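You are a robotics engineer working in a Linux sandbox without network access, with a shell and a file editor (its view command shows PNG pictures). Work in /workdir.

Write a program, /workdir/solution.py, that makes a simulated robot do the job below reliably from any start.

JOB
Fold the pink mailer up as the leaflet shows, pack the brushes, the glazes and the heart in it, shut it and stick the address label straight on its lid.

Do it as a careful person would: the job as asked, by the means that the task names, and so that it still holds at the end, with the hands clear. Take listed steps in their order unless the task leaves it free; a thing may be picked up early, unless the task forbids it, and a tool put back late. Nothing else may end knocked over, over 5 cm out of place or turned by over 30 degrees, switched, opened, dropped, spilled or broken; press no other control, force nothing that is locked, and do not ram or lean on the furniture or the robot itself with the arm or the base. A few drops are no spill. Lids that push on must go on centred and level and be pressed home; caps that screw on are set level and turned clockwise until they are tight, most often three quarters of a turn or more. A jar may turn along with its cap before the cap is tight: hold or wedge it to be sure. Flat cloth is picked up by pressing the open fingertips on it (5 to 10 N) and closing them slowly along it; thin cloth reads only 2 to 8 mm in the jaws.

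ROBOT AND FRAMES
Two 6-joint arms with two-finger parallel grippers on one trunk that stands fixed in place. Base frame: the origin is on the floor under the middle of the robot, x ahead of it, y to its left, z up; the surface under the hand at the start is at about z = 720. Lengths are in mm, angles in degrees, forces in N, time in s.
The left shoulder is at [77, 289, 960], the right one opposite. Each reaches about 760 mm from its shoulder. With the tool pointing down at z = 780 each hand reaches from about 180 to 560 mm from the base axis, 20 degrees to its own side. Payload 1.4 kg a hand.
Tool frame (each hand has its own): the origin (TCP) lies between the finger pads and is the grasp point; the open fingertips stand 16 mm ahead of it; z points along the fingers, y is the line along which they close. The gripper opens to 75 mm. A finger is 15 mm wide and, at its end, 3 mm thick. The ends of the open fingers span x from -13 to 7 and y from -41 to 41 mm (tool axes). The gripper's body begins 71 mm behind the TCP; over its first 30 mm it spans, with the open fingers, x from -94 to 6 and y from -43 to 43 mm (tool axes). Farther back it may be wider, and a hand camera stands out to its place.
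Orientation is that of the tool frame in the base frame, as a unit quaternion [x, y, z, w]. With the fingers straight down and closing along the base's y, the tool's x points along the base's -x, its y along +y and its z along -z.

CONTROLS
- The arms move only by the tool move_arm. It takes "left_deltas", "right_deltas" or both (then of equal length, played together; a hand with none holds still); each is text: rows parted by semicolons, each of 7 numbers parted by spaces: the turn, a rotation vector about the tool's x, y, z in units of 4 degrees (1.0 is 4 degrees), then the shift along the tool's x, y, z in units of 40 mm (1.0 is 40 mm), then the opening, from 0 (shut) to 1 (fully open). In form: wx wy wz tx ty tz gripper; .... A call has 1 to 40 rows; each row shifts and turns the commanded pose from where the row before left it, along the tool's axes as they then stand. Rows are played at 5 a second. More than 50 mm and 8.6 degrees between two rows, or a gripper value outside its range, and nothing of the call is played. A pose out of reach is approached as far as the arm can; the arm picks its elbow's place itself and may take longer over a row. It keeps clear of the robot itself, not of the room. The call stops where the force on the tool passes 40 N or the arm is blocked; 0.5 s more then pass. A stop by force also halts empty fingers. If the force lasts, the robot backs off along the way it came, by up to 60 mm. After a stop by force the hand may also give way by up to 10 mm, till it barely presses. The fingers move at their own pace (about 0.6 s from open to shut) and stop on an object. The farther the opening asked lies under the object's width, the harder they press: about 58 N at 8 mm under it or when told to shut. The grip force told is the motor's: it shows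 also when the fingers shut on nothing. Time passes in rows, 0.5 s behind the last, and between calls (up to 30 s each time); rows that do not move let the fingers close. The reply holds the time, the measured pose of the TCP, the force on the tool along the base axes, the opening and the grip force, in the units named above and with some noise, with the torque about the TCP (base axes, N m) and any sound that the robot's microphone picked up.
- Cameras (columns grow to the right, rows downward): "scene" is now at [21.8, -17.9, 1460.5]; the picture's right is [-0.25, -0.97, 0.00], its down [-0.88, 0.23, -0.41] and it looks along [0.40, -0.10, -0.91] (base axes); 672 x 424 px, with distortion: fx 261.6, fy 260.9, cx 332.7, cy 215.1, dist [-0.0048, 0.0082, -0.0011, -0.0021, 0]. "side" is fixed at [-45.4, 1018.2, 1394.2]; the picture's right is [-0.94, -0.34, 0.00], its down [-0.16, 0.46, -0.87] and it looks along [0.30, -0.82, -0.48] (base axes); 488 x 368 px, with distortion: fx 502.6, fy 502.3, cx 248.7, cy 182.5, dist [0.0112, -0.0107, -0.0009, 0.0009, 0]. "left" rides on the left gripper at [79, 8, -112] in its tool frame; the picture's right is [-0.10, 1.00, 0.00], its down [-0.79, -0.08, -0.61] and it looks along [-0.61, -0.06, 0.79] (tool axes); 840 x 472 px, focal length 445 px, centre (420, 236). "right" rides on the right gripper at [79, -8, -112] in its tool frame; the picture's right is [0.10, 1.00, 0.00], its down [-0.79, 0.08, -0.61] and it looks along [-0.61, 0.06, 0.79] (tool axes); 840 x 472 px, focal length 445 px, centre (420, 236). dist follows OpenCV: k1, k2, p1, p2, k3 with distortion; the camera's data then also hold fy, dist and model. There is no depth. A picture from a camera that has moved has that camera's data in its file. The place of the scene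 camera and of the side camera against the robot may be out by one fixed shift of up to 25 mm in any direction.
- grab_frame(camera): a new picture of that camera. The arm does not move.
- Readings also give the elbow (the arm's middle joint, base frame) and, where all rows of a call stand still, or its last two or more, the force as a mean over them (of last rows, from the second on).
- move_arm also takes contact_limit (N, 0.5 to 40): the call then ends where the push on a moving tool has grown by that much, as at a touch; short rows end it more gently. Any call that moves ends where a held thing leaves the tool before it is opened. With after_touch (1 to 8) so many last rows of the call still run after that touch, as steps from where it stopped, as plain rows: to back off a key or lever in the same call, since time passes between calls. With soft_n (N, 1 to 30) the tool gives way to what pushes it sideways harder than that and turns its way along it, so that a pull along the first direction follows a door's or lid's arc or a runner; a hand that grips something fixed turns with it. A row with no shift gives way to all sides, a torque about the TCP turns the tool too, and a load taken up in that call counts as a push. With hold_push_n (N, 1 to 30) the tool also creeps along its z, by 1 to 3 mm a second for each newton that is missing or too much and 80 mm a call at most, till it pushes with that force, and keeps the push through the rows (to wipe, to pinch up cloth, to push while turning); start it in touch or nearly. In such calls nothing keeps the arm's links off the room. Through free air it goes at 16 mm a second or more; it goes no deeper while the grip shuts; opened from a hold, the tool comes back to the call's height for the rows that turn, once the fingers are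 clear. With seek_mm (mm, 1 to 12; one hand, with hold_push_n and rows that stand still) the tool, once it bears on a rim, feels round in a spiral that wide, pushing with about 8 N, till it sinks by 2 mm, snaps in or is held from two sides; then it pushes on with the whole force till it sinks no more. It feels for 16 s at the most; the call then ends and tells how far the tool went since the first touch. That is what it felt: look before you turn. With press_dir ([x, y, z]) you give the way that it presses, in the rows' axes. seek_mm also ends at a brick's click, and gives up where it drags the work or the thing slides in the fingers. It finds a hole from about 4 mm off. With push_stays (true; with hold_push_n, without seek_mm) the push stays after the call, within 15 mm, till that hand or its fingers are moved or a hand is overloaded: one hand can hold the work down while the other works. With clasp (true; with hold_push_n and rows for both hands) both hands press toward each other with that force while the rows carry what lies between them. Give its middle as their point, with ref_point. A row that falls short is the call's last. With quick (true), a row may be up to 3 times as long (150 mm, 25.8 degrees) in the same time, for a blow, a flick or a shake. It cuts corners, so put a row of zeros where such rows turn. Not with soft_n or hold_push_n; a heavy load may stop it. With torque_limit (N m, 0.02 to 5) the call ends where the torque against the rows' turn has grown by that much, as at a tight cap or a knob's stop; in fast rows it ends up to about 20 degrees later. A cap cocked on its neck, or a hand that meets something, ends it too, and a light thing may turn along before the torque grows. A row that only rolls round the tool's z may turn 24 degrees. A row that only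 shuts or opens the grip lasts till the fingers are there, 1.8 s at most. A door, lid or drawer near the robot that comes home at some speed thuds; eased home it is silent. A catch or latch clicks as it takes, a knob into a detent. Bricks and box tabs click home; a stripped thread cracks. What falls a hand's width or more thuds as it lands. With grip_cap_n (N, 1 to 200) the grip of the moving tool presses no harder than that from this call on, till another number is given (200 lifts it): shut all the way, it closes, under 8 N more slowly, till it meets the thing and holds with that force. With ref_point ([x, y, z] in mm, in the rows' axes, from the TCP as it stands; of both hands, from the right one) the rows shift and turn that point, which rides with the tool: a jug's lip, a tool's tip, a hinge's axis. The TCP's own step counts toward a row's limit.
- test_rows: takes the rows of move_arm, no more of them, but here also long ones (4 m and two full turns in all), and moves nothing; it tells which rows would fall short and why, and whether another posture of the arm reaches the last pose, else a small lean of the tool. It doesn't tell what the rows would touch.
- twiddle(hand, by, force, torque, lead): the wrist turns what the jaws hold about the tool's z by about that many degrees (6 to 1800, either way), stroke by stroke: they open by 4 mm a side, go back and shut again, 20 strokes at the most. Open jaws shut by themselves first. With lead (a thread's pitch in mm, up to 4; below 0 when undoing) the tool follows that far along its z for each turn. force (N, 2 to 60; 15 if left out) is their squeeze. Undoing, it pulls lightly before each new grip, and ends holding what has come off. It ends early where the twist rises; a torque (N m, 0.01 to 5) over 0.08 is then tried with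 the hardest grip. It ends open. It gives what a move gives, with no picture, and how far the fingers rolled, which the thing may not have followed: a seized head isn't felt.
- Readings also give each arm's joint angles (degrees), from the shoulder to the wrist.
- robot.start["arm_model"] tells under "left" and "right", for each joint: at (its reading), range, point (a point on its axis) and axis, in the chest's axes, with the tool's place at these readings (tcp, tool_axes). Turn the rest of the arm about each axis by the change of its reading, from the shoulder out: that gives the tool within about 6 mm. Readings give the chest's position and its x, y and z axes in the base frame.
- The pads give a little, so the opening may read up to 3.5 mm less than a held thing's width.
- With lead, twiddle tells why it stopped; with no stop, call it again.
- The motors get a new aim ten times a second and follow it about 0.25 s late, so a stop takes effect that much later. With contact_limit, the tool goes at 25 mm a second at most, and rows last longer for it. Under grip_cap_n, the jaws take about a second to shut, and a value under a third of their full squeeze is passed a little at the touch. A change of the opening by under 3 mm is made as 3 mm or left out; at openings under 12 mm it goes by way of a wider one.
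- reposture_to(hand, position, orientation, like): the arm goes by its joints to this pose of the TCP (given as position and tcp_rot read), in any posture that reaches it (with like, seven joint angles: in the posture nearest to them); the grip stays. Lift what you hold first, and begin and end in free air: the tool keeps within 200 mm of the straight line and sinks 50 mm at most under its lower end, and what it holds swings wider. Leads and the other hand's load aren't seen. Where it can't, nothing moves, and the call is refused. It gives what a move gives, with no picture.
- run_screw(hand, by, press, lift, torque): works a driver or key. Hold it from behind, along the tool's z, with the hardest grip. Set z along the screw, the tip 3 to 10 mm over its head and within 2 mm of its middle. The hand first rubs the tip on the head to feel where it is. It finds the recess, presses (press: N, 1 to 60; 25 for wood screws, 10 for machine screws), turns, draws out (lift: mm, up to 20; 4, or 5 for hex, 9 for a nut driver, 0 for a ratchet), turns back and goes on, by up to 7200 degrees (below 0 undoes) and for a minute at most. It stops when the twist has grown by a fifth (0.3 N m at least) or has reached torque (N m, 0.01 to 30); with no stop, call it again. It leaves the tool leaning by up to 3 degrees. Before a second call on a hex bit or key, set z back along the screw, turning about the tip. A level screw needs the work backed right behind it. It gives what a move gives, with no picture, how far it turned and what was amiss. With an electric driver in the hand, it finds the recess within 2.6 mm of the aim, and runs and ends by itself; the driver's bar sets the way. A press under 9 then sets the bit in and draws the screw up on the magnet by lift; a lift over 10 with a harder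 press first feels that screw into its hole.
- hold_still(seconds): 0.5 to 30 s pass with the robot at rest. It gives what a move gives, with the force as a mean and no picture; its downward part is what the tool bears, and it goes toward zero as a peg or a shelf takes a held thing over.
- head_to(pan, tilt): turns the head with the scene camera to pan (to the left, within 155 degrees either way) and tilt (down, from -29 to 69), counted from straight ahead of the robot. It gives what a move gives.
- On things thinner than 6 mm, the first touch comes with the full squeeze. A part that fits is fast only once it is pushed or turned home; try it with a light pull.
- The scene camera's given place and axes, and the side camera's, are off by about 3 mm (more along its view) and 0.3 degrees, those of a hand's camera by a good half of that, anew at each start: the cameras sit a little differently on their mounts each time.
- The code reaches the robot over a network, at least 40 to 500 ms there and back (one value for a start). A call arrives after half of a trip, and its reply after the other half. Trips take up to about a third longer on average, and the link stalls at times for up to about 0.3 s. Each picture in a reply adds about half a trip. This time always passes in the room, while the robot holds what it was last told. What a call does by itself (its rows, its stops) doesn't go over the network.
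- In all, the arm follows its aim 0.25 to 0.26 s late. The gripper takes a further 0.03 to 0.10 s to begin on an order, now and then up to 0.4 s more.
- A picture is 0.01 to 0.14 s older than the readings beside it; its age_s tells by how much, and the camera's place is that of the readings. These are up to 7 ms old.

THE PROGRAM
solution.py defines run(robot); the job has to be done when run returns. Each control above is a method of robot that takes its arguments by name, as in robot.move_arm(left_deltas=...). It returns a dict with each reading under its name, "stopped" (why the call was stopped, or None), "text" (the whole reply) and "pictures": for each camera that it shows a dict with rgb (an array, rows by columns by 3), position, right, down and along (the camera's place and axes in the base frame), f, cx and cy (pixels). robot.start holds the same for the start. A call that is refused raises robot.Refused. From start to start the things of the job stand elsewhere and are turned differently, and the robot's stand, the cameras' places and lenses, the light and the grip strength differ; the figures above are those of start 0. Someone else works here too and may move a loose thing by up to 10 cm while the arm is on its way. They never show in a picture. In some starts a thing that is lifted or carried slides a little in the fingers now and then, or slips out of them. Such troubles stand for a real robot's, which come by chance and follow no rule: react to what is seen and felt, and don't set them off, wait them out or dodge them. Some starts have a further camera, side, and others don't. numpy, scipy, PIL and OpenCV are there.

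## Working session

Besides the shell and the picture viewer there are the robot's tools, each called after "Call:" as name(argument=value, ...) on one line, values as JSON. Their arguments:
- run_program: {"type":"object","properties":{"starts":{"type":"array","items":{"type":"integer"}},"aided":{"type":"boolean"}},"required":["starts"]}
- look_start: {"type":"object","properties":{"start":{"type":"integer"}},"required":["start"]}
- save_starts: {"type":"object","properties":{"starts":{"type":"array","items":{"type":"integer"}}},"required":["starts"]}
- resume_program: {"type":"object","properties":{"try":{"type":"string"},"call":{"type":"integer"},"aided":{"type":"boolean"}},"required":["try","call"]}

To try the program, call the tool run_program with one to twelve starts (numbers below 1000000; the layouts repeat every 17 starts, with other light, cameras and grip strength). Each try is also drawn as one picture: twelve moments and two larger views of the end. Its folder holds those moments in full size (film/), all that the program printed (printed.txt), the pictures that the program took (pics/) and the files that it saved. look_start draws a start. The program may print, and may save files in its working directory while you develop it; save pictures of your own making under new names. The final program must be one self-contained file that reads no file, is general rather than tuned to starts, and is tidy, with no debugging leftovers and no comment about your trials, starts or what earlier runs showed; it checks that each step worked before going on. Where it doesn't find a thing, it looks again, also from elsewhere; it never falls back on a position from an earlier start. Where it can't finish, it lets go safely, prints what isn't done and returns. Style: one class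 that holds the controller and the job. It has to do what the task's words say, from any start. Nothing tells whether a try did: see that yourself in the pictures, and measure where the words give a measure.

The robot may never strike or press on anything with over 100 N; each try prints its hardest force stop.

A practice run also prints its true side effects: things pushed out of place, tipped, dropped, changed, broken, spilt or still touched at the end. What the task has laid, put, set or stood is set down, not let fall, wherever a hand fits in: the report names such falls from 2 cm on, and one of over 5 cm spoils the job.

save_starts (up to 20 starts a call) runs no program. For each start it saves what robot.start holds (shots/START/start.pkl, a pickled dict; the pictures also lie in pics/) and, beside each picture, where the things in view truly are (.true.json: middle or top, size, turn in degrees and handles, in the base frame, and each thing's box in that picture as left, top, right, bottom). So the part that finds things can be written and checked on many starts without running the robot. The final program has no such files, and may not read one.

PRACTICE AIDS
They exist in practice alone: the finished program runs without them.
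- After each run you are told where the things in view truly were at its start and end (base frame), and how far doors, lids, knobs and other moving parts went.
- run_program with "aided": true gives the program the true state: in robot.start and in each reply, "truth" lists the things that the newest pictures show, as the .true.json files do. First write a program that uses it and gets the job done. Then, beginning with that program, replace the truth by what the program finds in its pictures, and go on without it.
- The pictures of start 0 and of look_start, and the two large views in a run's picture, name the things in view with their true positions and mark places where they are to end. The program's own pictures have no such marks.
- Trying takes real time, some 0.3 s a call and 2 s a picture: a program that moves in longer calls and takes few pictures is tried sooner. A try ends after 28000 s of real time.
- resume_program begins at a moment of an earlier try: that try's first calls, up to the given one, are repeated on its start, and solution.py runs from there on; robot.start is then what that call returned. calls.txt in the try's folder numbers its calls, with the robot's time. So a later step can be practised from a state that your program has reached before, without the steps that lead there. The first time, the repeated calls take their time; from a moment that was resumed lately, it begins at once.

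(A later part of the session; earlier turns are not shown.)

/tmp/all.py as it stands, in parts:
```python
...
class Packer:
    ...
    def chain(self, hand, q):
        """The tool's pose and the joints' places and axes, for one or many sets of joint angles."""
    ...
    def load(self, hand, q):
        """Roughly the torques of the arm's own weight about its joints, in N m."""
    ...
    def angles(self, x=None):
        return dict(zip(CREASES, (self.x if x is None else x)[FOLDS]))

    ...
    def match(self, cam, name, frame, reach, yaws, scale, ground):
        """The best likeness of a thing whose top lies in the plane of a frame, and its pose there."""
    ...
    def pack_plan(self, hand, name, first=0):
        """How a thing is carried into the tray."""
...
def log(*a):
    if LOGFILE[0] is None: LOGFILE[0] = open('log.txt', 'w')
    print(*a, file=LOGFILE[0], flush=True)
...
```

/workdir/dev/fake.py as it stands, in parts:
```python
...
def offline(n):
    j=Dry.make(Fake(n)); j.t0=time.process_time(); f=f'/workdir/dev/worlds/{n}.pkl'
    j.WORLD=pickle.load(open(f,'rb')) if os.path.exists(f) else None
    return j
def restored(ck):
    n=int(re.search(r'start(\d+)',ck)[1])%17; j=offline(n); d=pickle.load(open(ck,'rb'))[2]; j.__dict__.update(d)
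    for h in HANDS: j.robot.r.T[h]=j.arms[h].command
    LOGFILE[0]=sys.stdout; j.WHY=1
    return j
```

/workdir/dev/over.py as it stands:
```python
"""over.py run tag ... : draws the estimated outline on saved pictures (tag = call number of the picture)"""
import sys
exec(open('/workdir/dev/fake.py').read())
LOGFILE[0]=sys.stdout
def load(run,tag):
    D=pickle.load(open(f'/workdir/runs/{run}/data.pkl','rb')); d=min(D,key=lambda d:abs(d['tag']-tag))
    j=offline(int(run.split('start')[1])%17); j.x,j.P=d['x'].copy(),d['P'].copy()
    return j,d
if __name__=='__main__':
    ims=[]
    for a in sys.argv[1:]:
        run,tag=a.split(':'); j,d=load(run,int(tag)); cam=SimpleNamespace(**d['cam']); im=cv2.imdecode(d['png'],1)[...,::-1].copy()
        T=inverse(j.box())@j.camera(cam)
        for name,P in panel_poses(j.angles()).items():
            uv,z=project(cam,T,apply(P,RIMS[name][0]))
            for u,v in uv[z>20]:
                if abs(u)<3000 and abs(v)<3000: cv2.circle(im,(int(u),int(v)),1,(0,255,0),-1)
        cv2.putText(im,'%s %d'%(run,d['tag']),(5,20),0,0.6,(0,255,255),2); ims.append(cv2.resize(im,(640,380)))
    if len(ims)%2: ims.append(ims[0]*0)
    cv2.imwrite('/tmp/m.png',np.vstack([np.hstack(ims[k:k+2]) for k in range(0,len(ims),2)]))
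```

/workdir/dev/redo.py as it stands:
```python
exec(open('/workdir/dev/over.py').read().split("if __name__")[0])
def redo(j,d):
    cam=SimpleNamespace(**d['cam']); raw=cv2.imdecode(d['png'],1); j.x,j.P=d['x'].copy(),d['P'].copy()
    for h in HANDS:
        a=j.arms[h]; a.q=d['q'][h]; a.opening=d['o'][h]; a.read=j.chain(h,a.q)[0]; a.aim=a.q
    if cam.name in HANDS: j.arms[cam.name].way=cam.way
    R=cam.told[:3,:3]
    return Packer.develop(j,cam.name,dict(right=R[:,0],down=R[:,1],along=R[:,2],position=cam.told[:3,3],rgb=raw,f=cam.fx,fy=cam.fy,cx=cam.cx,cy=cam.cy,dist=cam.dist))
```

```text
truly, at the start (base frame, mm): pink mailer middle [439.0, -50.0, 721.0], turned -110.0 degrees; brushes middle [415.0, 414.0, 738.0], turned 68.0 degrees; pink mailer inside top [443.0, -51.0, 723.0], turned -110.0 degrees; glazes middle [486.0, 389.0, 739.0], turned 73.0 degrees; heart middle [564.0, 382.0, 738.0], turned 64.0 degrees; address label middle [475.0, -467.0, 795.0], turned -83.0 degrees; pink mailer right front ear middle [314.0, -133.0, 721.0], turned to -0.0 degrees (shut 90.0, open 0.0); pink mailer front wall middle [355.0, -19.0, 721.0], turned to 0.0 degrees (shut 90.0, open 0.0); pink mailer right outer wall middle [395.0, -172.0, 721.0], turned to -0.0 degrees (shut 90.0, open 0.0); pink mailer right wall top middle [383.0, -205.0, 721.0], turned to -0.0 degrees (shut 90.0, open 0.0); pink mailer right inner wall middle [371.0, -237.0, 721.0], turned to 0.0 degrees (shut 90.0, open 0.0); pink mailer right back ear middle [481.0, -194.0, 721.0], turned to 0.0 degrees (shut 90.0, open 0.0); pink mailer back wall middle [524.0, -81.0, 721.0], turned to -0.0 degrees (shut 90.0, open 0.0); pink mailer left front ear middle [397.0, 95.0, 721.0], turned to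 -0.0 degrees (shut 90.0, open 0.0); pink mailer left outer wall middle [484.0, 72.0, 721.0], turned to -0.0 degrees (shut 90.0, open 0.0); pink mailer right lid wing middle [570.0, -216.0, 721.0], turned to 0.0 degrees (shut 90.0, open 0.0)
truly, at the end (base frame, mm): pink mailer middle [406.0, -82.0, 721.0], turned -93.0 degrees; brushes middle [448.0, -83.0, 731.0], turned -93.0 degrees; pink mailer inside top [409.0, -83.0, 723.0], turned -93.0 degrees; glazes middle [421.0, -80.0, 732.0], turned -92.0 degrees; heart middle [384.0, -79.0, 731.0], turned 87.0 degrees; address label middle [475.0, -467.0, 795.0], turned -83.0 degrees; label feeder middle [519.0, -461.0, 757.0], turned -83.0 degrees; goods board middle [486.0, 389.0, 725.0], turned 70.0 degrees; pink mailer right wall top middle [401.0, -178.0, 785.0], turned to 89.5 degrees (shut 90.0, open 0.0); pink mailer right front ear middle [368.0, -176.0, 752.0], turned to 90.0 degrees (shut 90.0, open 0.0); pink mailer right outer wall middle [401.0, -181.0, 753.0], turned to 89.6 degrees (shut 90.0, open 0.0); pink mailer right inner wall middle [401.0, -174.0, 754.0], turned to 89.9 degrees (shut 90.0, open 0.0); pink mailer right lid wing middle [402.0, -168.0, 759.0], turned to 92.9 degrees (shut 90.0, open 0.0); pink mailer right back ear middle [433.0, -179.0, 751.0], turned to 90.1 degrees (shut 90.0, open 0.0)
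truly, parts that move: pink mailer right front ear turns from 90 (shut) to 0 (open) degrees: -0 at the start, -4.4 to 161.8 on the way, 90 at the end; pink mailer front wall turns from 90 (shut) to 0 (open) degrees: 0 at the start, 0 to 137.7 on the way, 89.2 at the end; pink mailer right outer wall turns from 90 (shut) to 0 (open) degrees: -0 at the start, -0.1 to 90.4 on the way, 89.6 at the end; pink mailer right wall top turns from 90 (shut) to 0 (open) degrees: -0 at the start, -0.2 to 89.7 on the way, 89.5 at the end; pink mailer right inner wall turns from 90 (shut) to 0 (open) degrees: 0 at the start, 0 to 108.2 on the way, 89.9 at the end; pink mailer right back ear turns from 90 (shut) to 0 (open) degrees: 0 at the start, 0 to 172 on the way, 90.1 at the end; pink mailer back wall turns from 90 (shut) to 0 (open) degrees: -0 at the start, -0 to 91.2 on the way, 91.2 at the end; pink mailer left front ear turns from 90 (shut) to 0 (open) degrees: -0 at the start, -4.4 to 159.2 on the way, 89.5 at the end
FAILED pressing the label on did not work

start 78: the program ran to its end; ended at 1741 s after 701 calls; force stops 1, the hardest at 40 N; side effects: none; picture: runs/087_start78/film.png
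truly, at the start (base frame, mm): pink mailer middle [324.0, -223.0, 721.0], turned -97.0 degrees; brushes middle [441.0, 305.0, 738.0], turned -53.0 degrees; pink mailer inside top [328.0, -224.0, 723.0], turned -97.0 degrees; glazes middle [383.0, 258.0, 739.0], turned -48.0 degrees; heart middle [337.0, 194.0, 738.0], turned -57.0 degrees; address label middle [380.0, -516.0, 795.0], turned -86.0 degrees; pink mailer left inner wall middle [349.0, -26.0, 721.0], turned to 0.0 degrees (shut 90.0, open 0.0); pink mailer left wall top middle [345.0, -60.0, 721.0], turned to -0.0 degrees (shut 90.0, open 0.0); pink mailer left front ear middle [251.0, -92.0, 721.0], turned to -0.0 degrees (shut 90.0, open 0.0); pink mailer front wall middle [235.0, -212.0, 721.0], turned to 0.0 degrees (shut 90.0, open 0.0); pink mailer left outer wall middle [340.0, -94.0, 721.0], turned to -0.0 degrees (shut 90.0, open 0.0); pink mailer back wall middle [414.0, -235.0, 721.0], turned to -0.0 degrees (shut 90.0, open 0.0); pink mailer right outer wall middle [308.0, -352.0, 721.0], turned to -0.0 degrees (shut 90.0, open 0.0); pink mailer right front ear middle [221.0, -333.0, 721.0], turned to -0.0 degrees (shut 90.0, open 0.0); pink mailer right back ear middle [398.0, -355.0, 721.0], turned to 0.0 degrees (shut 90.0, open 0.0); pink mailer right wall top middle [304.0, -387.0, 721.0], turned to -0.0 degrees (shut 90.0, open 0.0)
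truly, at the end (base frame, mm): pink mailer middle [418.0, -42.0, 721.0], turned -90.0 degrees; brushes middle [462.0, -41.0, 731.0], turned -90.0 degrees; pink mailer inside top [422.0, -42.0, 723.0], turned -90.0 degrees; glazes middle [435.0, -41.0, 732.0], turned -90.0 degrees; heart middle [397.0, -45.0, 731.0], turned -90.0 degrees; address label middle [420.0, -67.0, 784.0], turned -90.0 degrees; label feeder middle [425.0, -513.0, 757.0], turned -86.0 degrees; goods board middle [383.0, 258.0, 725.0], turned -51.0 degrees; pink mailer right wall top middle [418.0, -137.0, 785.0], turned to 88.1 degrees (shut 90.0, open 0.0); pink mailer right front ear middle [385.0, -137.0, 752.0], turned to 89.6 degrees (shut 90.0, open 0.0); pink mailer right outer wall middle [418.0, -140.0, 753.0], turned to 89.6 degrees (shut 90.0, open 0.0); pink mailer right inner wall middle [418.0, -133.0, 754.0], turned to 91.2 degrees (shut 90.0, open 0.0); pink mailer right lid wing middle [419.0, -128.0, 759.0], turned to 92.3 degrees (shut 90.0, open 0.0); pink mailer right back ear middle [450.0, -137.0, 751.0], turned to 89.6 degrees (shut 90.0, open 0.0); order tray middle [680.0, 680.0, 915.0], turned -90.0 degrees
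truly, parts that move: pink mailer left inner wall turns from 90 (shut) to 0 (open) degrees: 0 at the start, 0 to 112 on the way, 88.5 at the end; pink mailer left wall top turns from 90 (shut) to 0 (open) degrees: -0 at the start, -4.7 to 91.3 on the way, 90.8 at the end; pink mailer left front ear turns from 90 (shut) to 0 (open) degrees: -0 at the start, -3.5 to 162.3 on the way, 89.5 at the end; pink mailer front wall turns from 90 (shut) to 0 (open) degrees: 0 at the start, 0 to 137.2 on the way, 89.2 at the end; pink mailer left outer wall turns from 90 (shut) to 0 (open) degrees: -0 at the start, -0.3 to 92.2 on the way, 89.6 at the end; pink mailer back wall turns from 90 (shut) to 0 (open) degrees: -0 at the start, -0 to 91.2 on the way, 91.2 at the end; pink mailer right outer wall turns from 90 (shut) to 0 (open) degrees: -0 at the start, -0 to 90.5 on the way, 89.6 at the end; pink mailer right front ear turns from 90 (shut) to 0 (open) degrees: -0 at the start, -3.5 to 161.6 on the way, 89.6 at the end
done (np.float64(1.6080942505238183), np.float64(1.4999999999999996))

start 80: the program ran to its end; ended at 2079 s after 798 calls; force stops 0; side effects: kit heart is still touched; picture: runs/087_start80/film.png
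truly, at the start (base frame, mm): pink mailer middle [342.0, -87.0, 721.0], turned -106.0 degrees; brushes middle [288.0, 249.0, 738.0], turned 88.0 degrees; pink mailer inside top [346.0, -88.0, 723.0], turned -106.0 degrees; glazes middle [363.0, 249.0, 739.0], turned 93.0 degrees; heart middle [439.0, 269.0, 738.0], turned 84.0 degrees; address label middle [373.0, -533.0, 795.0], turned -91.0 degrees; pink mailer right outer wall middle [306.0, -211.0, 721.0], turned to -0.0 degrees (shut 90.0, open 0.0); pink mailer right back ear middle [394.0, -228.0, 721.0], turned to 0.0 degrees (shut 90.0, open 0.0); pink mailer back wall middle [429.0, -112.0, 721.0], turned to -0.0 degrees (shut 90.0, open 0.0); pink mailer right wall top middle [296.0, -245.0, 721.0], turned to 0.0 degrees (shut 90.0, open 0.0); pink mailer right inner wall middle [286.0, -278.0, 721.0], turned to 0.0 degrees (shut 90.0, open 0.0); pink mailer right front ear middle [223.0, -178.0, 721.0], turned to -0.0 degrees (shut 90.0, open 0.0); pink mailer front wall middle [256.0, -61.0, 721.0], turned to 0.0 degrees (shut 90.0, open 0.0); pink mailer right lid wing middle [484.0, -243.0, 721.0], turned to 0.0 degrees (shut 90.0, open 0.0); pink mailer lid middle [514.0, -137.0, 721.0], turned to 0.0 degrees (shut 90.0, open 0.0); pink mailer left front ear middle [291.0, 55.0, 721.0], turned to -0.0 degrees (shut 90.0, open 0.0)
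truly, at the end (base frame, mm): pink mailer middle [414.0, -191.0, 721.0], turned -83.0 degrees; brushes middle [456.0, -183.0, 731.0], turned 97.0 degrees; pink mailer inside top [418.0, -191.0, 723.0], turned -83.0 degrees; glazes middle [429.0, -191.0, 732.0], turned 97.0 degrees; heart middle [410.0, -12.0, 729.0], turned 67.0 degrees; address label middle [373.0, -533.0, 795.0], turned -91.0 degrees; pink mailer left outer wall middle [401.0, -93.0, 753.0], turned to 89.6 degrees (shut 90.0, open 0.0); pink mailer left back ear middle [435.0, -93.0, 752.0], turned to 89.5 degrees (shut 90.0, open 0.0); pink mailer left inner wall middle [402.0, -100.0, 753.0], turned to 87.4 degrees (shut 90.0, open 0.0); pink mailer left wall top middle [402.0, -97.0, 784.0], turned to 92.0 degrees (shut 90.0, open 0.0); pink mailer left front ear middle [369.0, -101.0, 752.0], turned to 89.5 degrees (shut 90.0, open 0.0); pink mailer left lid wing middle [472.0, -97.0, 846.0], turned to 93.5 degrees (shut 90.0, open 0.0); pink mailer back wall middle [473.0, -184.0, 753.0], turned to 89.4 degrees (shut 90.0, open 0.0); pink mailer front wall middle [355.0, -199.0, 753.0], turned to 89.3 degrees (shut 90.0, open 0.0); goods board middle [363.0, 249.0, 725.0], turned 90.0 degrees; pink mailer lid middle [502.0, -180.0, 834.0], turned to -30.3 degrees (shut 90.0, open 0.0)
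truly, parts that move: pink mailer right outer wall turns from 90 (shut) to 0 (open) degrees: -0 at the start, -0.1 to 90.4 on the way, 89.6 at the end; pink mailer right back ear turns from 90 (shut) to 0 (open) degrees: 0 at the start, 0 to 172 on the way, 89.5 at the end; pink mailer back wall turns from 90 (shut) to 0 (open) degrees: -0 at the start, -0.1 to 91.2 on the way, 89.4 at the end; pink mailer right wall top turns from 90 (shut) to 0 (open) degrees: 0 at the start, 0 to 95 on the way, 94.6 at the end; pink mailer right inner wall turns from 90 (shut) to 0 (open) degrees: 0 at the start, 0 to 107.1 on the way, 84.8 at the end; pink mailer right front ear turns from 90 (shut) to 0 (open) degrees: -0 at the start, -3.8 to 162.1 on the way, 89.5 at the end; pink mailer front wall turns from 90 (shut) to 0 (open) degrees: 0 at the start, 0 to 137.3 on the way, 89.3 at the end; pink mailer right lid wing turns from 90 (shut) to 0 (open) degrees: 0 at the start, 0 to 155.5 on the way, 92.4 at the end
too many troubles
```

```bash
cd /workdir; grep -c TROUBLE runs/087_*/log.txt | tr '\n' ' '; echo; n=$(grep -n "MARK bending_the_flap" runs/087_start65/log.txt | head -1 | cut -d: -f1); tail -n +$n runs/087_start65/log.txt | grep -v "track\|watched" | sed -e 's/F[89][0-9] B.*| off/ off/' | cut -c1-190 | head -70
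```

```text
runs/087_start65/log.txt:11 runs/087_start66/log.txt:0 runs/087_start67/log.txt:3 runs/087_start68/log.txt:0 runs/087_start72/log.txt:1 runs/087_start73/log.txt:1 runs/087_start74/log.txt:0 runs/087_start75/log.txt:1 runs/087_start76/log.txt:0 runs/087_start77/log.txt:3 runs/087_start78/log.txt:0 runs/087_start80/log.txt:11 
MARK bending_the_flap_by_68_degrees call 483 time 1245 cpu 165
  rehearsed lid left [389.3 -73.9 -95.7] 1.43 False
  seek left brushes 0.85 [-7.8 32.4  0. ]
  seek left brushes 0.88 [ 0.8 -0.  -1.5]
#493 t1263 gripped l miss[-0.6 -0.1 -0.4] F[ 0 -1  0] o28 | 
  !495 ['stopped in row 1 (left hand): the held thing left the tool; the commanded pose is now the measured one']
  TROUBLE brushes the left arm was stopped on its way stow:2534 perform:1331 pack:2248 approach:1340 go:1148
#501 t1273 STEP brushes | box[392, -72, 721] y-96 t0  off [-2.3 -2.   0.4] lbe-4 
  seek scene brushes 0.90 [ -6.4   0.8 179. ]
  seek left brushes 0.90 [   0.9    0.3 -180. ]
  rehearsed lid left [388.9 -71.7 -96.1] 1.26 False
  seek left brushes 0.80 [-1.2  2.   0. ]
#512 t1298 gripped l miss[-0.1  0.7 -0.1] F[ 0 -1  1] o29 | 
  !513 ['stopped in row 4 (left hand): the held thing left the tool; the commanded pose is now the measured one']
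#515 t1305 carried l miss[ 2.  -2.7 -1.7] F[0 1 0] o0 | 
  TROUBLE brushes the brushes slipped out of the fingers stow:2534 perform:1331 pack:2246 put:2214
#521 t1313 STEP brushes | box[392, -72, 721] y-96 t0  off [-1.9 -1.9  0.1] lfe-4 lbe-5 rbe-4 
  seek scene brushes 0.88 [  -4.     1.7 -180. ]
  seek left brushes 0.88 [   0.9    0.3 -179.5]
  rehearsed lid left [389. -72. -96.] 1.41 False
  seek left brushes 0.73 [-0.3  1.9  1. ]
#530 t1338 gripped l miss[-2.5  5.1  5.3] F[1 0 5] o0 | 
  TROUBLE brushes the fingers missed the brushes stow:2534 perform:1331 pack:2243 pick:2200
#536 t1347 STEP brushes | box[392, -72, 721] y-96 t0  off [-2.  -1.8  0.2] lfe-5 lbe-6 rbe-4 
  seek scene brushes 0.86 [  -7.7   12.6 -174. ]
  seek left brushes 0.84 [  1.7   1.9 179.5]
  rehearsed lid left [389.4 -71.2 -95.1] 1.39 False
  seek left brushes 0.73 [-0.8  1.7  0.5]
#547 t1376 gripped l miss[-0.2 -2.9 -0.4] F[ 0 -2  1] o0 | 
  TROUBLE brushes the fingers missed the brushes stow:2534 perform:1331 pack:2243 pick:2200
#553 t1385 STEP brushes | box[392, -72, 721] y-96 t0  off [-2.  -1.8  0.2] lfe-5 lbe-6 rbe-5 
  seek scene brushes 0.88 [ -17.5   23.7 -178. ]
  seek left brushes 0.85 [  1.7   2.  179.5]
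  rehearsed lid left [388.3 -71.3 -95.8] 1.40 False
  seek left brushes 0.76 [ 0.8 -0.8 -0.5]
#562 t1407 blocked l miss[-0.2 -1.3 16.1] F[-1 -4 15] o50 | 
  seek left brushes 0.77 [-0.3  0.3  0. ]
#567 t1417 blocked l miss[-0.7  1.8 14.3] F[-1 -3 11] o50 | 
  seek left brushes 0.78 [ 0.7 -0.5  0.5]
#572 t1426 blocked l miss[ 0.  -0.4 12. ] F[-2 -3 10] o50 | 
  seek left brushes 0.77 [-0.  -0.7 -0.5]
#578 t1437 blocked l miss[-0.2 -0.4 10. ] F[-1 -1  8] o50 | 
  seek left brushes 0.76 [-2.3 -0.3 -0.5]
#584 t1446 blocked l miss[ 0.8 -2.9  7.3] F[-1 -2  8] o50 | 
  seek left brushes 0.75 [2.6 0.6 0.5]
#589 t1457 blocked l miss[ 0.7 -1.1  5. ] F[ 0 -1  7] o50 | 
  TROUBLE brushes the fingers do not get round the brushes stow:2534 perform:1331 pack:2243 pick:2195 reach_for:2190
#596 t1465 STEP brushes | box[392, -72, 721] y-96 t0  off [-2.2 -1.9  0.2] lfe-5 lbe-6 rbe-5 
  seek scene brushes 0.86 [  -2.2   -1.1 -178. ]
  seek left brushes 0.84 [  1.9   0.5 179. ]
  rehearsed lid left [388.4 -72.3 -95.7] 1.33 False
  seek left brushes 0.76 [-0.  -0.7 -1. ]
#603 t1484 blocked l miss[-0.8  1.8 16.4] F[-2 -3 14] o50 | 
  seek left brushes 0.73 [0.6 0.3 0.5]
#609 t1496 blocked l miss[-2.3 15.4 15.2] F[ 1 -2  9] o50 | 
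  seek left brushes 0.76 [ 5.7 -6.9 -0.5]
#614 t1505 blocked l miss[-0.2 12.3 12.9] F[ 1 -2  8] o50 | 
  seek left brushes 0.88 [ 2.6 -0.8  0.5]
#622 t1519 gripped l miss[0.1 4.4 2.4] F[0 0 2] o0 | 
  TROUBLE brushes the fingers missed the brushes stow:2534 perform:1331 pack:2243 pick:2200
#628 t1527 STEP brushes | box[392, -72, 721] y-96 t0  off [-2.2 -1.8  0.1] lfe-5 lbe-6 rbe-5 
  seek scene brushes 0.86 [ -5.4  10.3 177.5]
  seek left brushes 0.86 [ -0.2   1.5 179.5]
  rehearsed lid left [388.6 -71.3 -95.6] 1.36 False
  seek left brushes 0.76 [ 1.1 -0.7  0. ]
#637 t1549 blocked l miss[ 0.5  7.8 16.7] F[ 0 -3 14] o50 | 
  seek left brushes 0.79 [ 5.3 -4.4 -0.5]
#644 t1560 blocked l miss[ 0.1 -0.5 13.8] F[ 0 -4 14] o50 | 
  seek left brushes 0.83 [-1.8  0.9  0. ]
#651 t1573 gripped l miss[-0.2 11.9  5. ] F[0 0 3] o0 | 
```

```bash
cd /workdir; python3 - <<'E'
import pickle,cv2,numpy as np
D=pickle.load(open('/workdir/runs/087_start65/data.pkl','rb'))
S=[d for d in D if 484<=d['tag']<=560 and d['cam']['name']=='left']
for d in S:
    t=d['truth']; print(d['tag'],[(n[:3],t[n]['centre'],t[n]['yaw'],t[n]['tilt']) for n in ('brushes','glazes')], d['places']['brushes'][:3,3].round())
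ims=[cv2.resize(cv2.cvtColor(cv2.imdecode(d['png'],1),cv2.COLOR_RGB2BGR),(560,315)) for d in S]
ims=[ims[k] for k in (0,1,3,5,7,9) if k<len(ims)]
while len(ims)<6: ims.append(ims[0]*0)
cv2.imwrite('/tmp/m.png',np.vstack([np.hstack(ims[:3]),np.hstack(ims[3:6])]))
E
```

```text
485 [('bru', [440.0, 243.0, 738.0], -161.0, 0), ('gla', [420.0, 283.0, 739.0], -154.0, 0)] [448. 212. 746.]
487 [('bru', [440.0, 243.0, 738.0], -161.0, 0), ('gla', [420.0, 283.0, 739.0], -154.0, 0)] [440. 244. 746.]
504 [('bru', [437.0, 247.0, 738.0], -162.0, 0), ('gla', [420.0, 283.0, 739.0], -154.0, 0)] [434. 245. 746.]
506 [('bru', [437.0, 247.0, 738.0], -162.0, 0), ('gla', [420.0, 283.0, 739.0], -154.0, 0)] [435. 245. 746.]
524 [('bru', [432.0, 251.0, 738.0], -161.0, 0), ('gla', [420.0, 283.0, 739.0], -154.0, 0)] [430. 249. 746.]
526 [('bru', [432.0, 251.0, 738.0], -161.0, 0), ('gla', [420.0, 283.0, 739.0], -154.0, 0)] [431. 249. 746.]
539 [('bru', [426.0, 268.0, 738.0], -155.0, 0), ('gla', [417.0, 293.0, 739.0], -155.0, 0)] [423. 264. 746.]
541 [('bru', [426.0, 268.0, 738.0], -155.0, 0), ('gla', [417.0, 293.0, 739.0], -155.0, 0)] [425. 266. 746.]
556 [('bru', [410.0, 295.0, 738.0], -152.0, 0), ('gla', [402.0, 321.0, 739.0], -152.0, 0)] [407. 291. 746.]
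558 [('bru', [410.0, 295.0, 738.0], -152.0, 0), ('gla', [402.0, 321.0, 739.0], -152.0, 0)] [408. 293. 746.]
```

View /tmp/m.png

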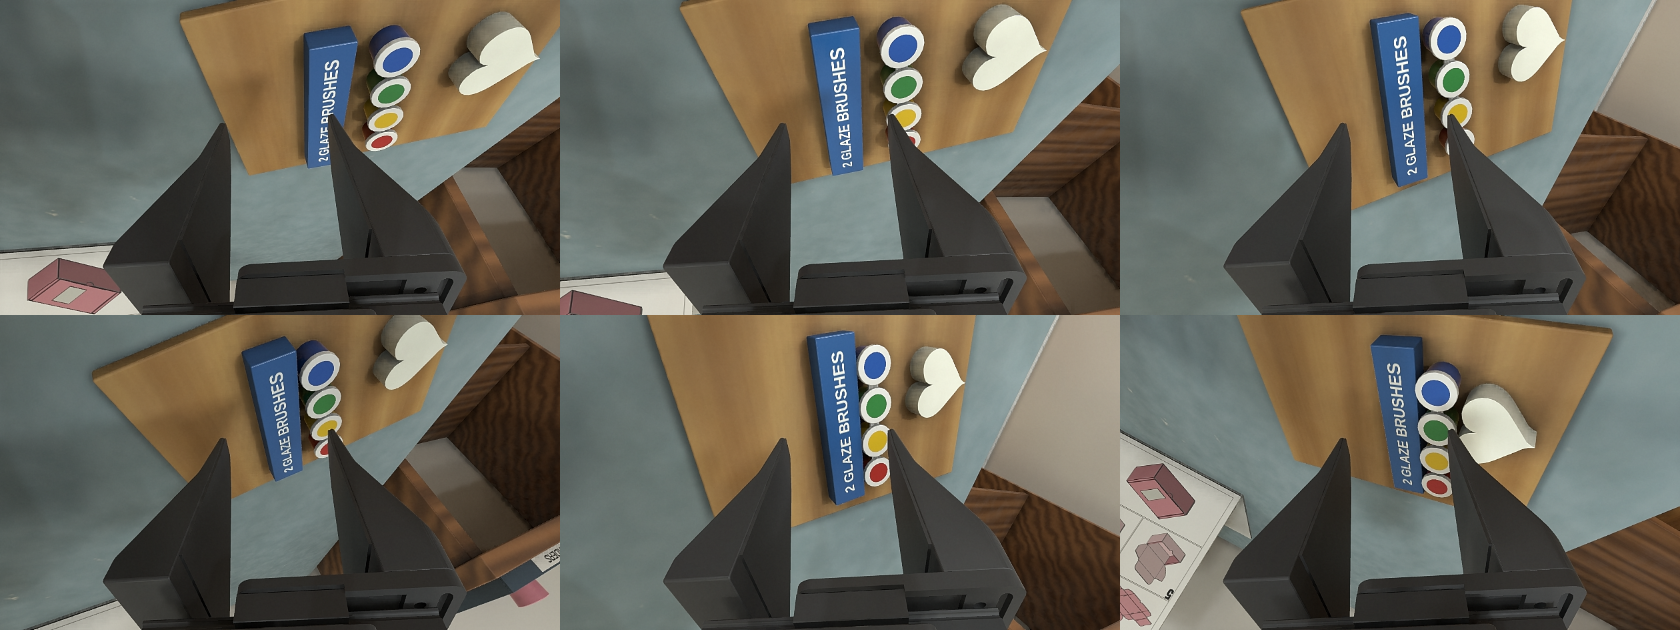

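```bash
cd /workdir; cat > /tmp/g1.py <<'E'
exec(open('/workdir/dev/redo.py').read())
import glob
j=offline(0)
for run in sorted(glob.glob('/workdir/runs/08[37]_start*')):
    D=pickle.load(open(run+'/data.pkl','rb')); L=open(run+'/log.txt').read().split('\n'); out=[]; name=None
    for k,l in enumerate(L):
        m=re.match(r'\s+seek (left|right) (\w+)',l)
        if m: name=m[2]
        m=re.match(r'#(\d+) t\d+ gripped (\w) .* o(\d+)',l)
        if m:
            h={'l':'left','r':'right'}[m[2]]; d=[d for d in D if d['tag']<int(m[1]) and d['cam']['name']==h][-1]; R=j.chain(h,d['q'][h])[0][:3,:3]
            bad='SLIP' if any('left the tool' in x for x in L[k+1:k+4]) else ''
            out.append('%s r%d l%d o%s%s'%(name[0],abs(np.degrees(np.arcsin(R[2,1]))),np.degrees(np.arcsin(R[2,0])),m[3],bad))
    print(run[-11:],' | '.join(out)[:230])
E
python3 /tmp/g1.py
```

```text
083_start45 b r7 l-18 o28 | g r3 l-17 o26 | h r1 l-17 o54
083_start57 b r12 l-12 o29 | g r2 l-15 o26 | h r5 l2 o54 | h r1 l-7 o54
083_start61 b r7 l-22 o28 | g r2 l-21 o26 | h r1 l-13 o54
083_start64 b r5 l-15 o28 | g r0 l-15 o26 | h r1 l-17 o54
083_start65 b r6 l-19 o28 | g r4 l-19 o26 | h r3 l-17 o54
083_start66 
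083_start67 b r6 l-19 o28 | g r3 l-18 o26 | h r2 l-4 o54
083_start68 
083_start69 b r2 l-19 o28 | g r0 l-17 o26 | h r2 l-22 o53 | h r2 l-3 o53
083_start71 b r1 l14 o27 | b r11 l-18 o27 | g r0 l8 o26 | g r9 l-20 o26 | h r7 l-12 o56
083_start72 b r5 l-16 o28 | g r1 l-17 o26
083_start73 b r4 l-19 o28 | g r0 l-36 o26SLIP | g r0 l-28 o26 | g r0 l-29 o26 | h r10 l-42 o54 | h r0 l-6 o54
087_start65 b r8 l-13 o28SLIP | b r20 l1 o29SLIP | b r20 l-20 o0 | b r26 l5 o0 | b r7 l-20 o0 | b r7 l-21 o0 | b r7 l-19 o0
087_start66 b r8 l-44 o28 | g r5 l-20 o26 | h r2 l-17 o53
087_start67 b r6 l-17 o28 | g r4 l-15 o26 | h r0 l-6 o54SLIP | h r4 l-17 o54SLIP | h r1 l-6 o53
087_start68 b r15 l-14 o28 | g r12 l-11 o26 | h r0 l-2 o54
087_start72 b r10 l-18 o29 | g r7 l-14 o27 | h r1 l33 o54 | h r5 l-14 o54
087_start73 b r7 l-19 o28 | g r4 l-42 o26 | h r10 l-45 o54 | h r1 l-8 o54SLIP | h r0 l-6 o53
087_start74 b r9 l-16 o28 | g r7 l-15 o26 | h r1 l14 o54 | h r4 l-7 o54
087_start75 b r9 l-17 o28 | g r7 l-16 o26 | h r3 l-16 o54
087_start76 b r9 l-16 o28 | g r6 l-13 o26 | h r0 l-18 o54
087_start77 b r6 l-15 o28 | g r3 l-17 o26 | h r1 l-9 o54
087_start78 b r9 l-20 o28 | g r5 l-19 o26 | h r0 l-13 o54
087_start80 b r8 l-17 o28 | g r5 l-15 o27 | h r23 l-5 o0 | h r23 l-5 o0 | h r23 l-6 o0 | h r23 l-6 o0 | h r22 l-5 o0 | h r22 l-4 o0 | h r22 l-5 o0 | h r2 l-15 o54 | h r21 l-5 o0 | h r21 l-4 o0 | h r21 l-4 o0
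```

```bash
cd /workdir; n=$(grep -n "MARK packed_glazes" runs/087_start80/log.txt | head -1 | cut -d: -f1); tail -n +$n runs/087_start80/log.txt | grep -v "track\|watched" | sed -e 's/F[89][0-9] B.*| off/ off/; s/bru \[.*gla[^;]*;*//' | cut -c1-170 | head -60
```

```text
MARK packed_glazes call 584 time 1612 cpu 199
  rehearsed lid left [433.9 -58.  -95.8] -9.00 False
  rehearsed lid left [406.6 -33.3 -89.9] -9.00 False
  rehearsed lid left [414.5  12.8 -88.7] -9.00 False
  rehearsed lid left [406.3 -81.1 -89.7] -9.00 False
  rehearsed lid left [434.6 -47.7 -87.8] -9.00 False
  rehearsed lid left [433.6 -99.7 -89.7] -9.00 False
  rehearsed lid left [ 404.6  -13.7 -100.4] -9.00 False
  rehearsed lid left [ 420.2  -68.5 -101.1] -9.00 False
  rehearsed lid left [414.2 -21.4 -76.3] -9.00 False
  rehearsed lid left [451.3  10.7 -93.6] -9.00 False
  rehearsed lid left [ 401.4 -143.6  -95.8] 0.10 True
  rehearsed lid left [453.8  17.3 -81.4] -9.00 False
  rehearsed lid left [ 408.2 -113.2  -75.8] -9.00 False
  rehearsed lid left [ 414.5 -185.1  -82.6] 0.33 True
#590 t1638 pinched r miss[-2.6 -0.4  0.1] F[ 0 -1  1] o2 | box[431, -60, 722] y-96 t0
#594 t1645 dragged r miss[0.4 0.2 0.8] F[ 0  0 -1] o2 | box[414, -191, 723] y-83 t0
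  seek left heart 0.79 [-10.4 -47.2  20.5]
  seek left heart 0.94 [  1.7  -4.7 -18.5]
  seek left heart 0.95 [-0.3  0.4  0. ]
#610 t1677 gripped l miss[0.8 1.6 2.5] F[-1  0  2] o0 | 
  TROUBLE heart the fingers missed the heart stow:2534 perform:1331 pack:2243 pick:2200
#616 t1686 STEP heart | box[414, -191, 721] y-83 t0  off [-0.4  2.1  0.2] lfe-4 lbe-4 rfe-4 li+4 ri+5 
  seek scene heart 0.93 [ -7.5 -35.7 -26.5]
  seek left heart 0.92 [-0.9  1.4 -3. ]
  rehearsed lid left [ 413.9 -189.1  -82.9] 0.82 False
  seek left heart 0.84 [-0.9 -0.3  1.5]
#627 t1713 gripped l miss[0.6 7.3 2.9] F[1 0 2] o0 | 
  TROUBLE heart the fingers missed the heart stow:2534 perform:1331 pack:2243 pick:2200
#633 t1723 STEP heart | box[414, -191, 721] y-83 t0  off [-0.4  2.2 -0.1] lfe-4 lbe-4 rfe-4 li+4 ri+5 
  seek scene heart 0.92 [ -9.1 -39.    0.5]
  seek left heart 0.91 [-2.9  1.8  1.5]
  rehearsed lid left [ 413.5 -188.9  -82.9] 0.82 False
  seek left heart 0.77 [ 0.5 -3.5 -1. ]
#642 t1744 blocked l miss[-1.4 -2.   9.8] F[-1 -1  7] o75 | 
  seek left heart 0.77 [-1.3 -0.8 -1.5]
#648 t1754 blocked l miss[-1.  -1.8  7.9] F[-2 -1  5] o75 | 
  seek left heart 0.77 [ 0.  -3.8 -5. ]
#655 t1765 blocked l miss[-0.2 -0.3  5. ] F[-2 -1  5] o75 | 
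  seek left heart 0.77 [-1.9  2.3  3. ]
#664 t1782 gripped l miss[-1.2 -1.2 -5. ] F[-1 -2  1] o0 | 
  TROUBLE heart the fingers missed the heart stow:2534 perform:1331 pack:2243 pick:2200
#670 t1791 STEP heart | box[414, -191, 721] y-83 t0  off [-0.3  2.   0. ] lfe-4 lbe-4 rfe-4 li+4 ri+5 
  seek scene heart 0.96 [-19. -28.  -2.]
  seek left heart 0.97 [-0.1  3.1  0. ]
  rehearsed lid left [ 413.7 -188.9  -82.9] 0.83 False
  seek left heart 0.92 [ 0.2 -1.   0. ]
#681 t1818 gripped l miss[2.2 4.2 1.7] F[0 0 1] o0 | 
  TROUBLE heart the fingers missed the heart stow:2534 perform:1331 pack:2243 pick:2200
#687 t1828 STEP heart | box[414, -191, 721] y-83 t0  off [-0.1  2.1 -0.1] lfe-4 lbe-4 rfe-4 li+4 ri+5 
  seek scene heart 0.96 [-14.1 -29.7  11.5]
  seek left heart 0.96 [-2.3  1.5  0.5]
  rehearsed lid left [ 414.  -187.1  -84. ] 0.86 False
  seek left heart 0.94 [-0.1 -1.1 -0.5]
#697 t1855 gripped l miss[2.5 5.5 3.2] F[-1  0  2] o0 | 
  TROUBLE heart the fingers missed the heart stow:2534 perform:1331 pack:2243 pick:2200
#703 t1865 STEP heart | box[414, -191, 721] y-83 t0  off [-0.3  2.   0.2] lfe-4 lbe-4 rfe-4 li+4 ri+5 
  seek scene heart 0.96 [ -8.9 -27.2   4. ]
  seek left heart 0.94 [-1.3 -0.4 -1. ]
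  rehearsed lid left [ 411.6 -188.8  -82.7] 0.86 False
```

```bash
cd /workdir; cat > /tmp/g2.py <<'E'
exec(open('/workdir/dev/fake.py').read())
j=restored('/workdir/runs/087_start80/ck_packed_glazes.pkl')
print({k:round(v) for k,v in j.angles().items()}); print({k:v[:3,3] for k,v in j.stowed.items()}, j.x[:3], j.apart, j.aloof, [a.cargo.shape for a in j.arms.values()], [a.goal[:3,3] for a in j.arms.values()])
j.room=9; j.least=-9
j.pack_plan('left','heart',first=3); print(j.room)
E
python3 /tmp/g2.py; grep -n "STEP glazes\|STEP brushes" runs/087_start80/log.txt | cut -c1-330; grep -n "def hand_shape" -B3 -A22 dev/c0_head.py
```

```text
{'front': 88, 'back': 89, 'lid': -30, 'flap': 82, 'left front ear': 85, 'left back ear': 85, 'left outer': 89, 'left top': 91, 'left inner': 90, 'left wing': 94, 'right front ear': 85, 'right back ear': 86, 'right outer': 88, 'right top': 92, 'right inner': 90, 'right wing': 92}
{'brushes': array([-0.5, 42.5, 18.5]), 'glazes': array([ 2.7, 14.3, 20.5])} [433.9 -58.  -95.8] 30.0 11.0 [(0, 4), (0, 4)] [array([289.9, 470.1, 985.1]), array([396.1, -73.2, 903.5])]
    why carry_plan left [-27.5  28.    0.1  -0.1] room -2.57 0: lim-12 [  62   53   71   61  127 -128] c-2.6 arm; 1: lim-12 [  62   63   73   50  127 -128] c-0.8 arm
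-2.5657646777668677
349:#527 t1475 STEP brushes | box[431, -60, 721] y-96 t0 F89 B89 L-30 T80 lfe89 lbe89 rfe89 rbe89 lo89 lt92 li87 ro89 rt94 ri84 lw93 rw92 | off [1.2 1.5 2.2] lfe-4 lbe-4 rt-4 ri+5 bru [-2.2 11.8 11. ] y-180 t0
356:#539 t1494 STEP brushes | box[432, -60, 721] y-96 t0 F89 B89 L-30 T80 lfe89 lbe89 rfe89 rbe89 lo89 lt92 li87 ro89 rt94 ri84 lw93 rw92 | off [1.1 1.9 0.4] lfe-4 lbe-4 ri+5 bru [-2.6 44.  11. ] y-180 t0
367:#561 t1542 STEP glazes | box[432, -60, 721] y-96 t0 F89 B89 L-30 T80 lfe89 lbe89 rfe89 rbe89 lo89 lt92 li87 ro89 rt94 ri84 lw93 rw92 | off [-1.6  1.7  0.6] lfe-4 lbe-4 ri+5 bru [-2.6 44.  11. ] y-180 t0; gla [ 0.7  3.1 12. ] y-180 t0
374:#573 t1568 STEP glazes | box[432, -60, 721] y-96 t0 F89 B89 L-30 T80 lfe89 lbe89 rfe89 rbe89 lo89 lt92 li87 ro89 rt94 ri84 lw93 rw92 | off [-1.9  1.4  0.4] lfe-4 lbe-4 ri+5 bru [-2.6 44.  11. ] y-180 t0; gla [ 1.3 16.2 12. ] y-180 t0
389:#581 t1602 STEP glazes | box[432, -60, 721] y-96 t0 F89 B89 L-30 T80 lfe89 lbe89 rfe89 rbe89 lo89 lt92 li87 ro89 rt94 ri84 lw93 rw92 | off [0.1 1.7 0.2] lfe-4 lbe-4 ri+5 bru [-2.6 44.  11. ] y-180 t0; gla [ 1.3 16.2 12. ] y-180 t0
159-    return turn([leftward, -forward, 0]) @ rz(twist) @ DOWN
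160-
161-
162:def hand_shape(opening):
163-    """Balls (x, y, z, radius) that cover the hand, in the tool's frame."""
164-    balls = [(x, s * (opening / 2 + y), z, 0)
165-             for z, back, thick in FINGER for x in np.linspace(back, 7, 2 + int(-back / 24))
166-             for s in (-1, 1) for y in (0, thick)]
167-    balls += [(x, y, -62, 6) for x in (-89, -45, 0) for y in (-44, 44)]
168-    balls += [(x, y, -84, 15) for x in (-79, -44, -9) for y in (-28, 0, 28)]
169-    balls += [(-44, 0, -118, 34), (-44, 0, -142, 34), (10, 0, -122, 16), (45, 0, -125, 18), (76, 0, -122, 26)]
170-    return np.array(balls, float)
171-
172-
173-SHUT_TIP = np.array([(x, s * np.interp(-z, -np.array(FINGER)[:, 0], np.array(FINGER)[:, 2]), z)
174-                     for z in np.arange(TIP, -46, -2) for s in (-1, 1)
175-                     for x in (7, np.interp(-z, -np.array(FINGER)[:, 0], np.array(FINGER)[:, 1]))])
176-
177-
178-# ---------------------------------------------------------------- the mailer
179-# Its frame: origin on the table under the middle of the floor, X to the right, Y toward the lid.
180-
181-def make_panels():
182-    """Each panel: parent, a point on its crease, the crease's direction, outline in the flat blank."""
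183-    def whole(half):
184-        return half + [(-x, y) for x, y in half[::-1]]
```

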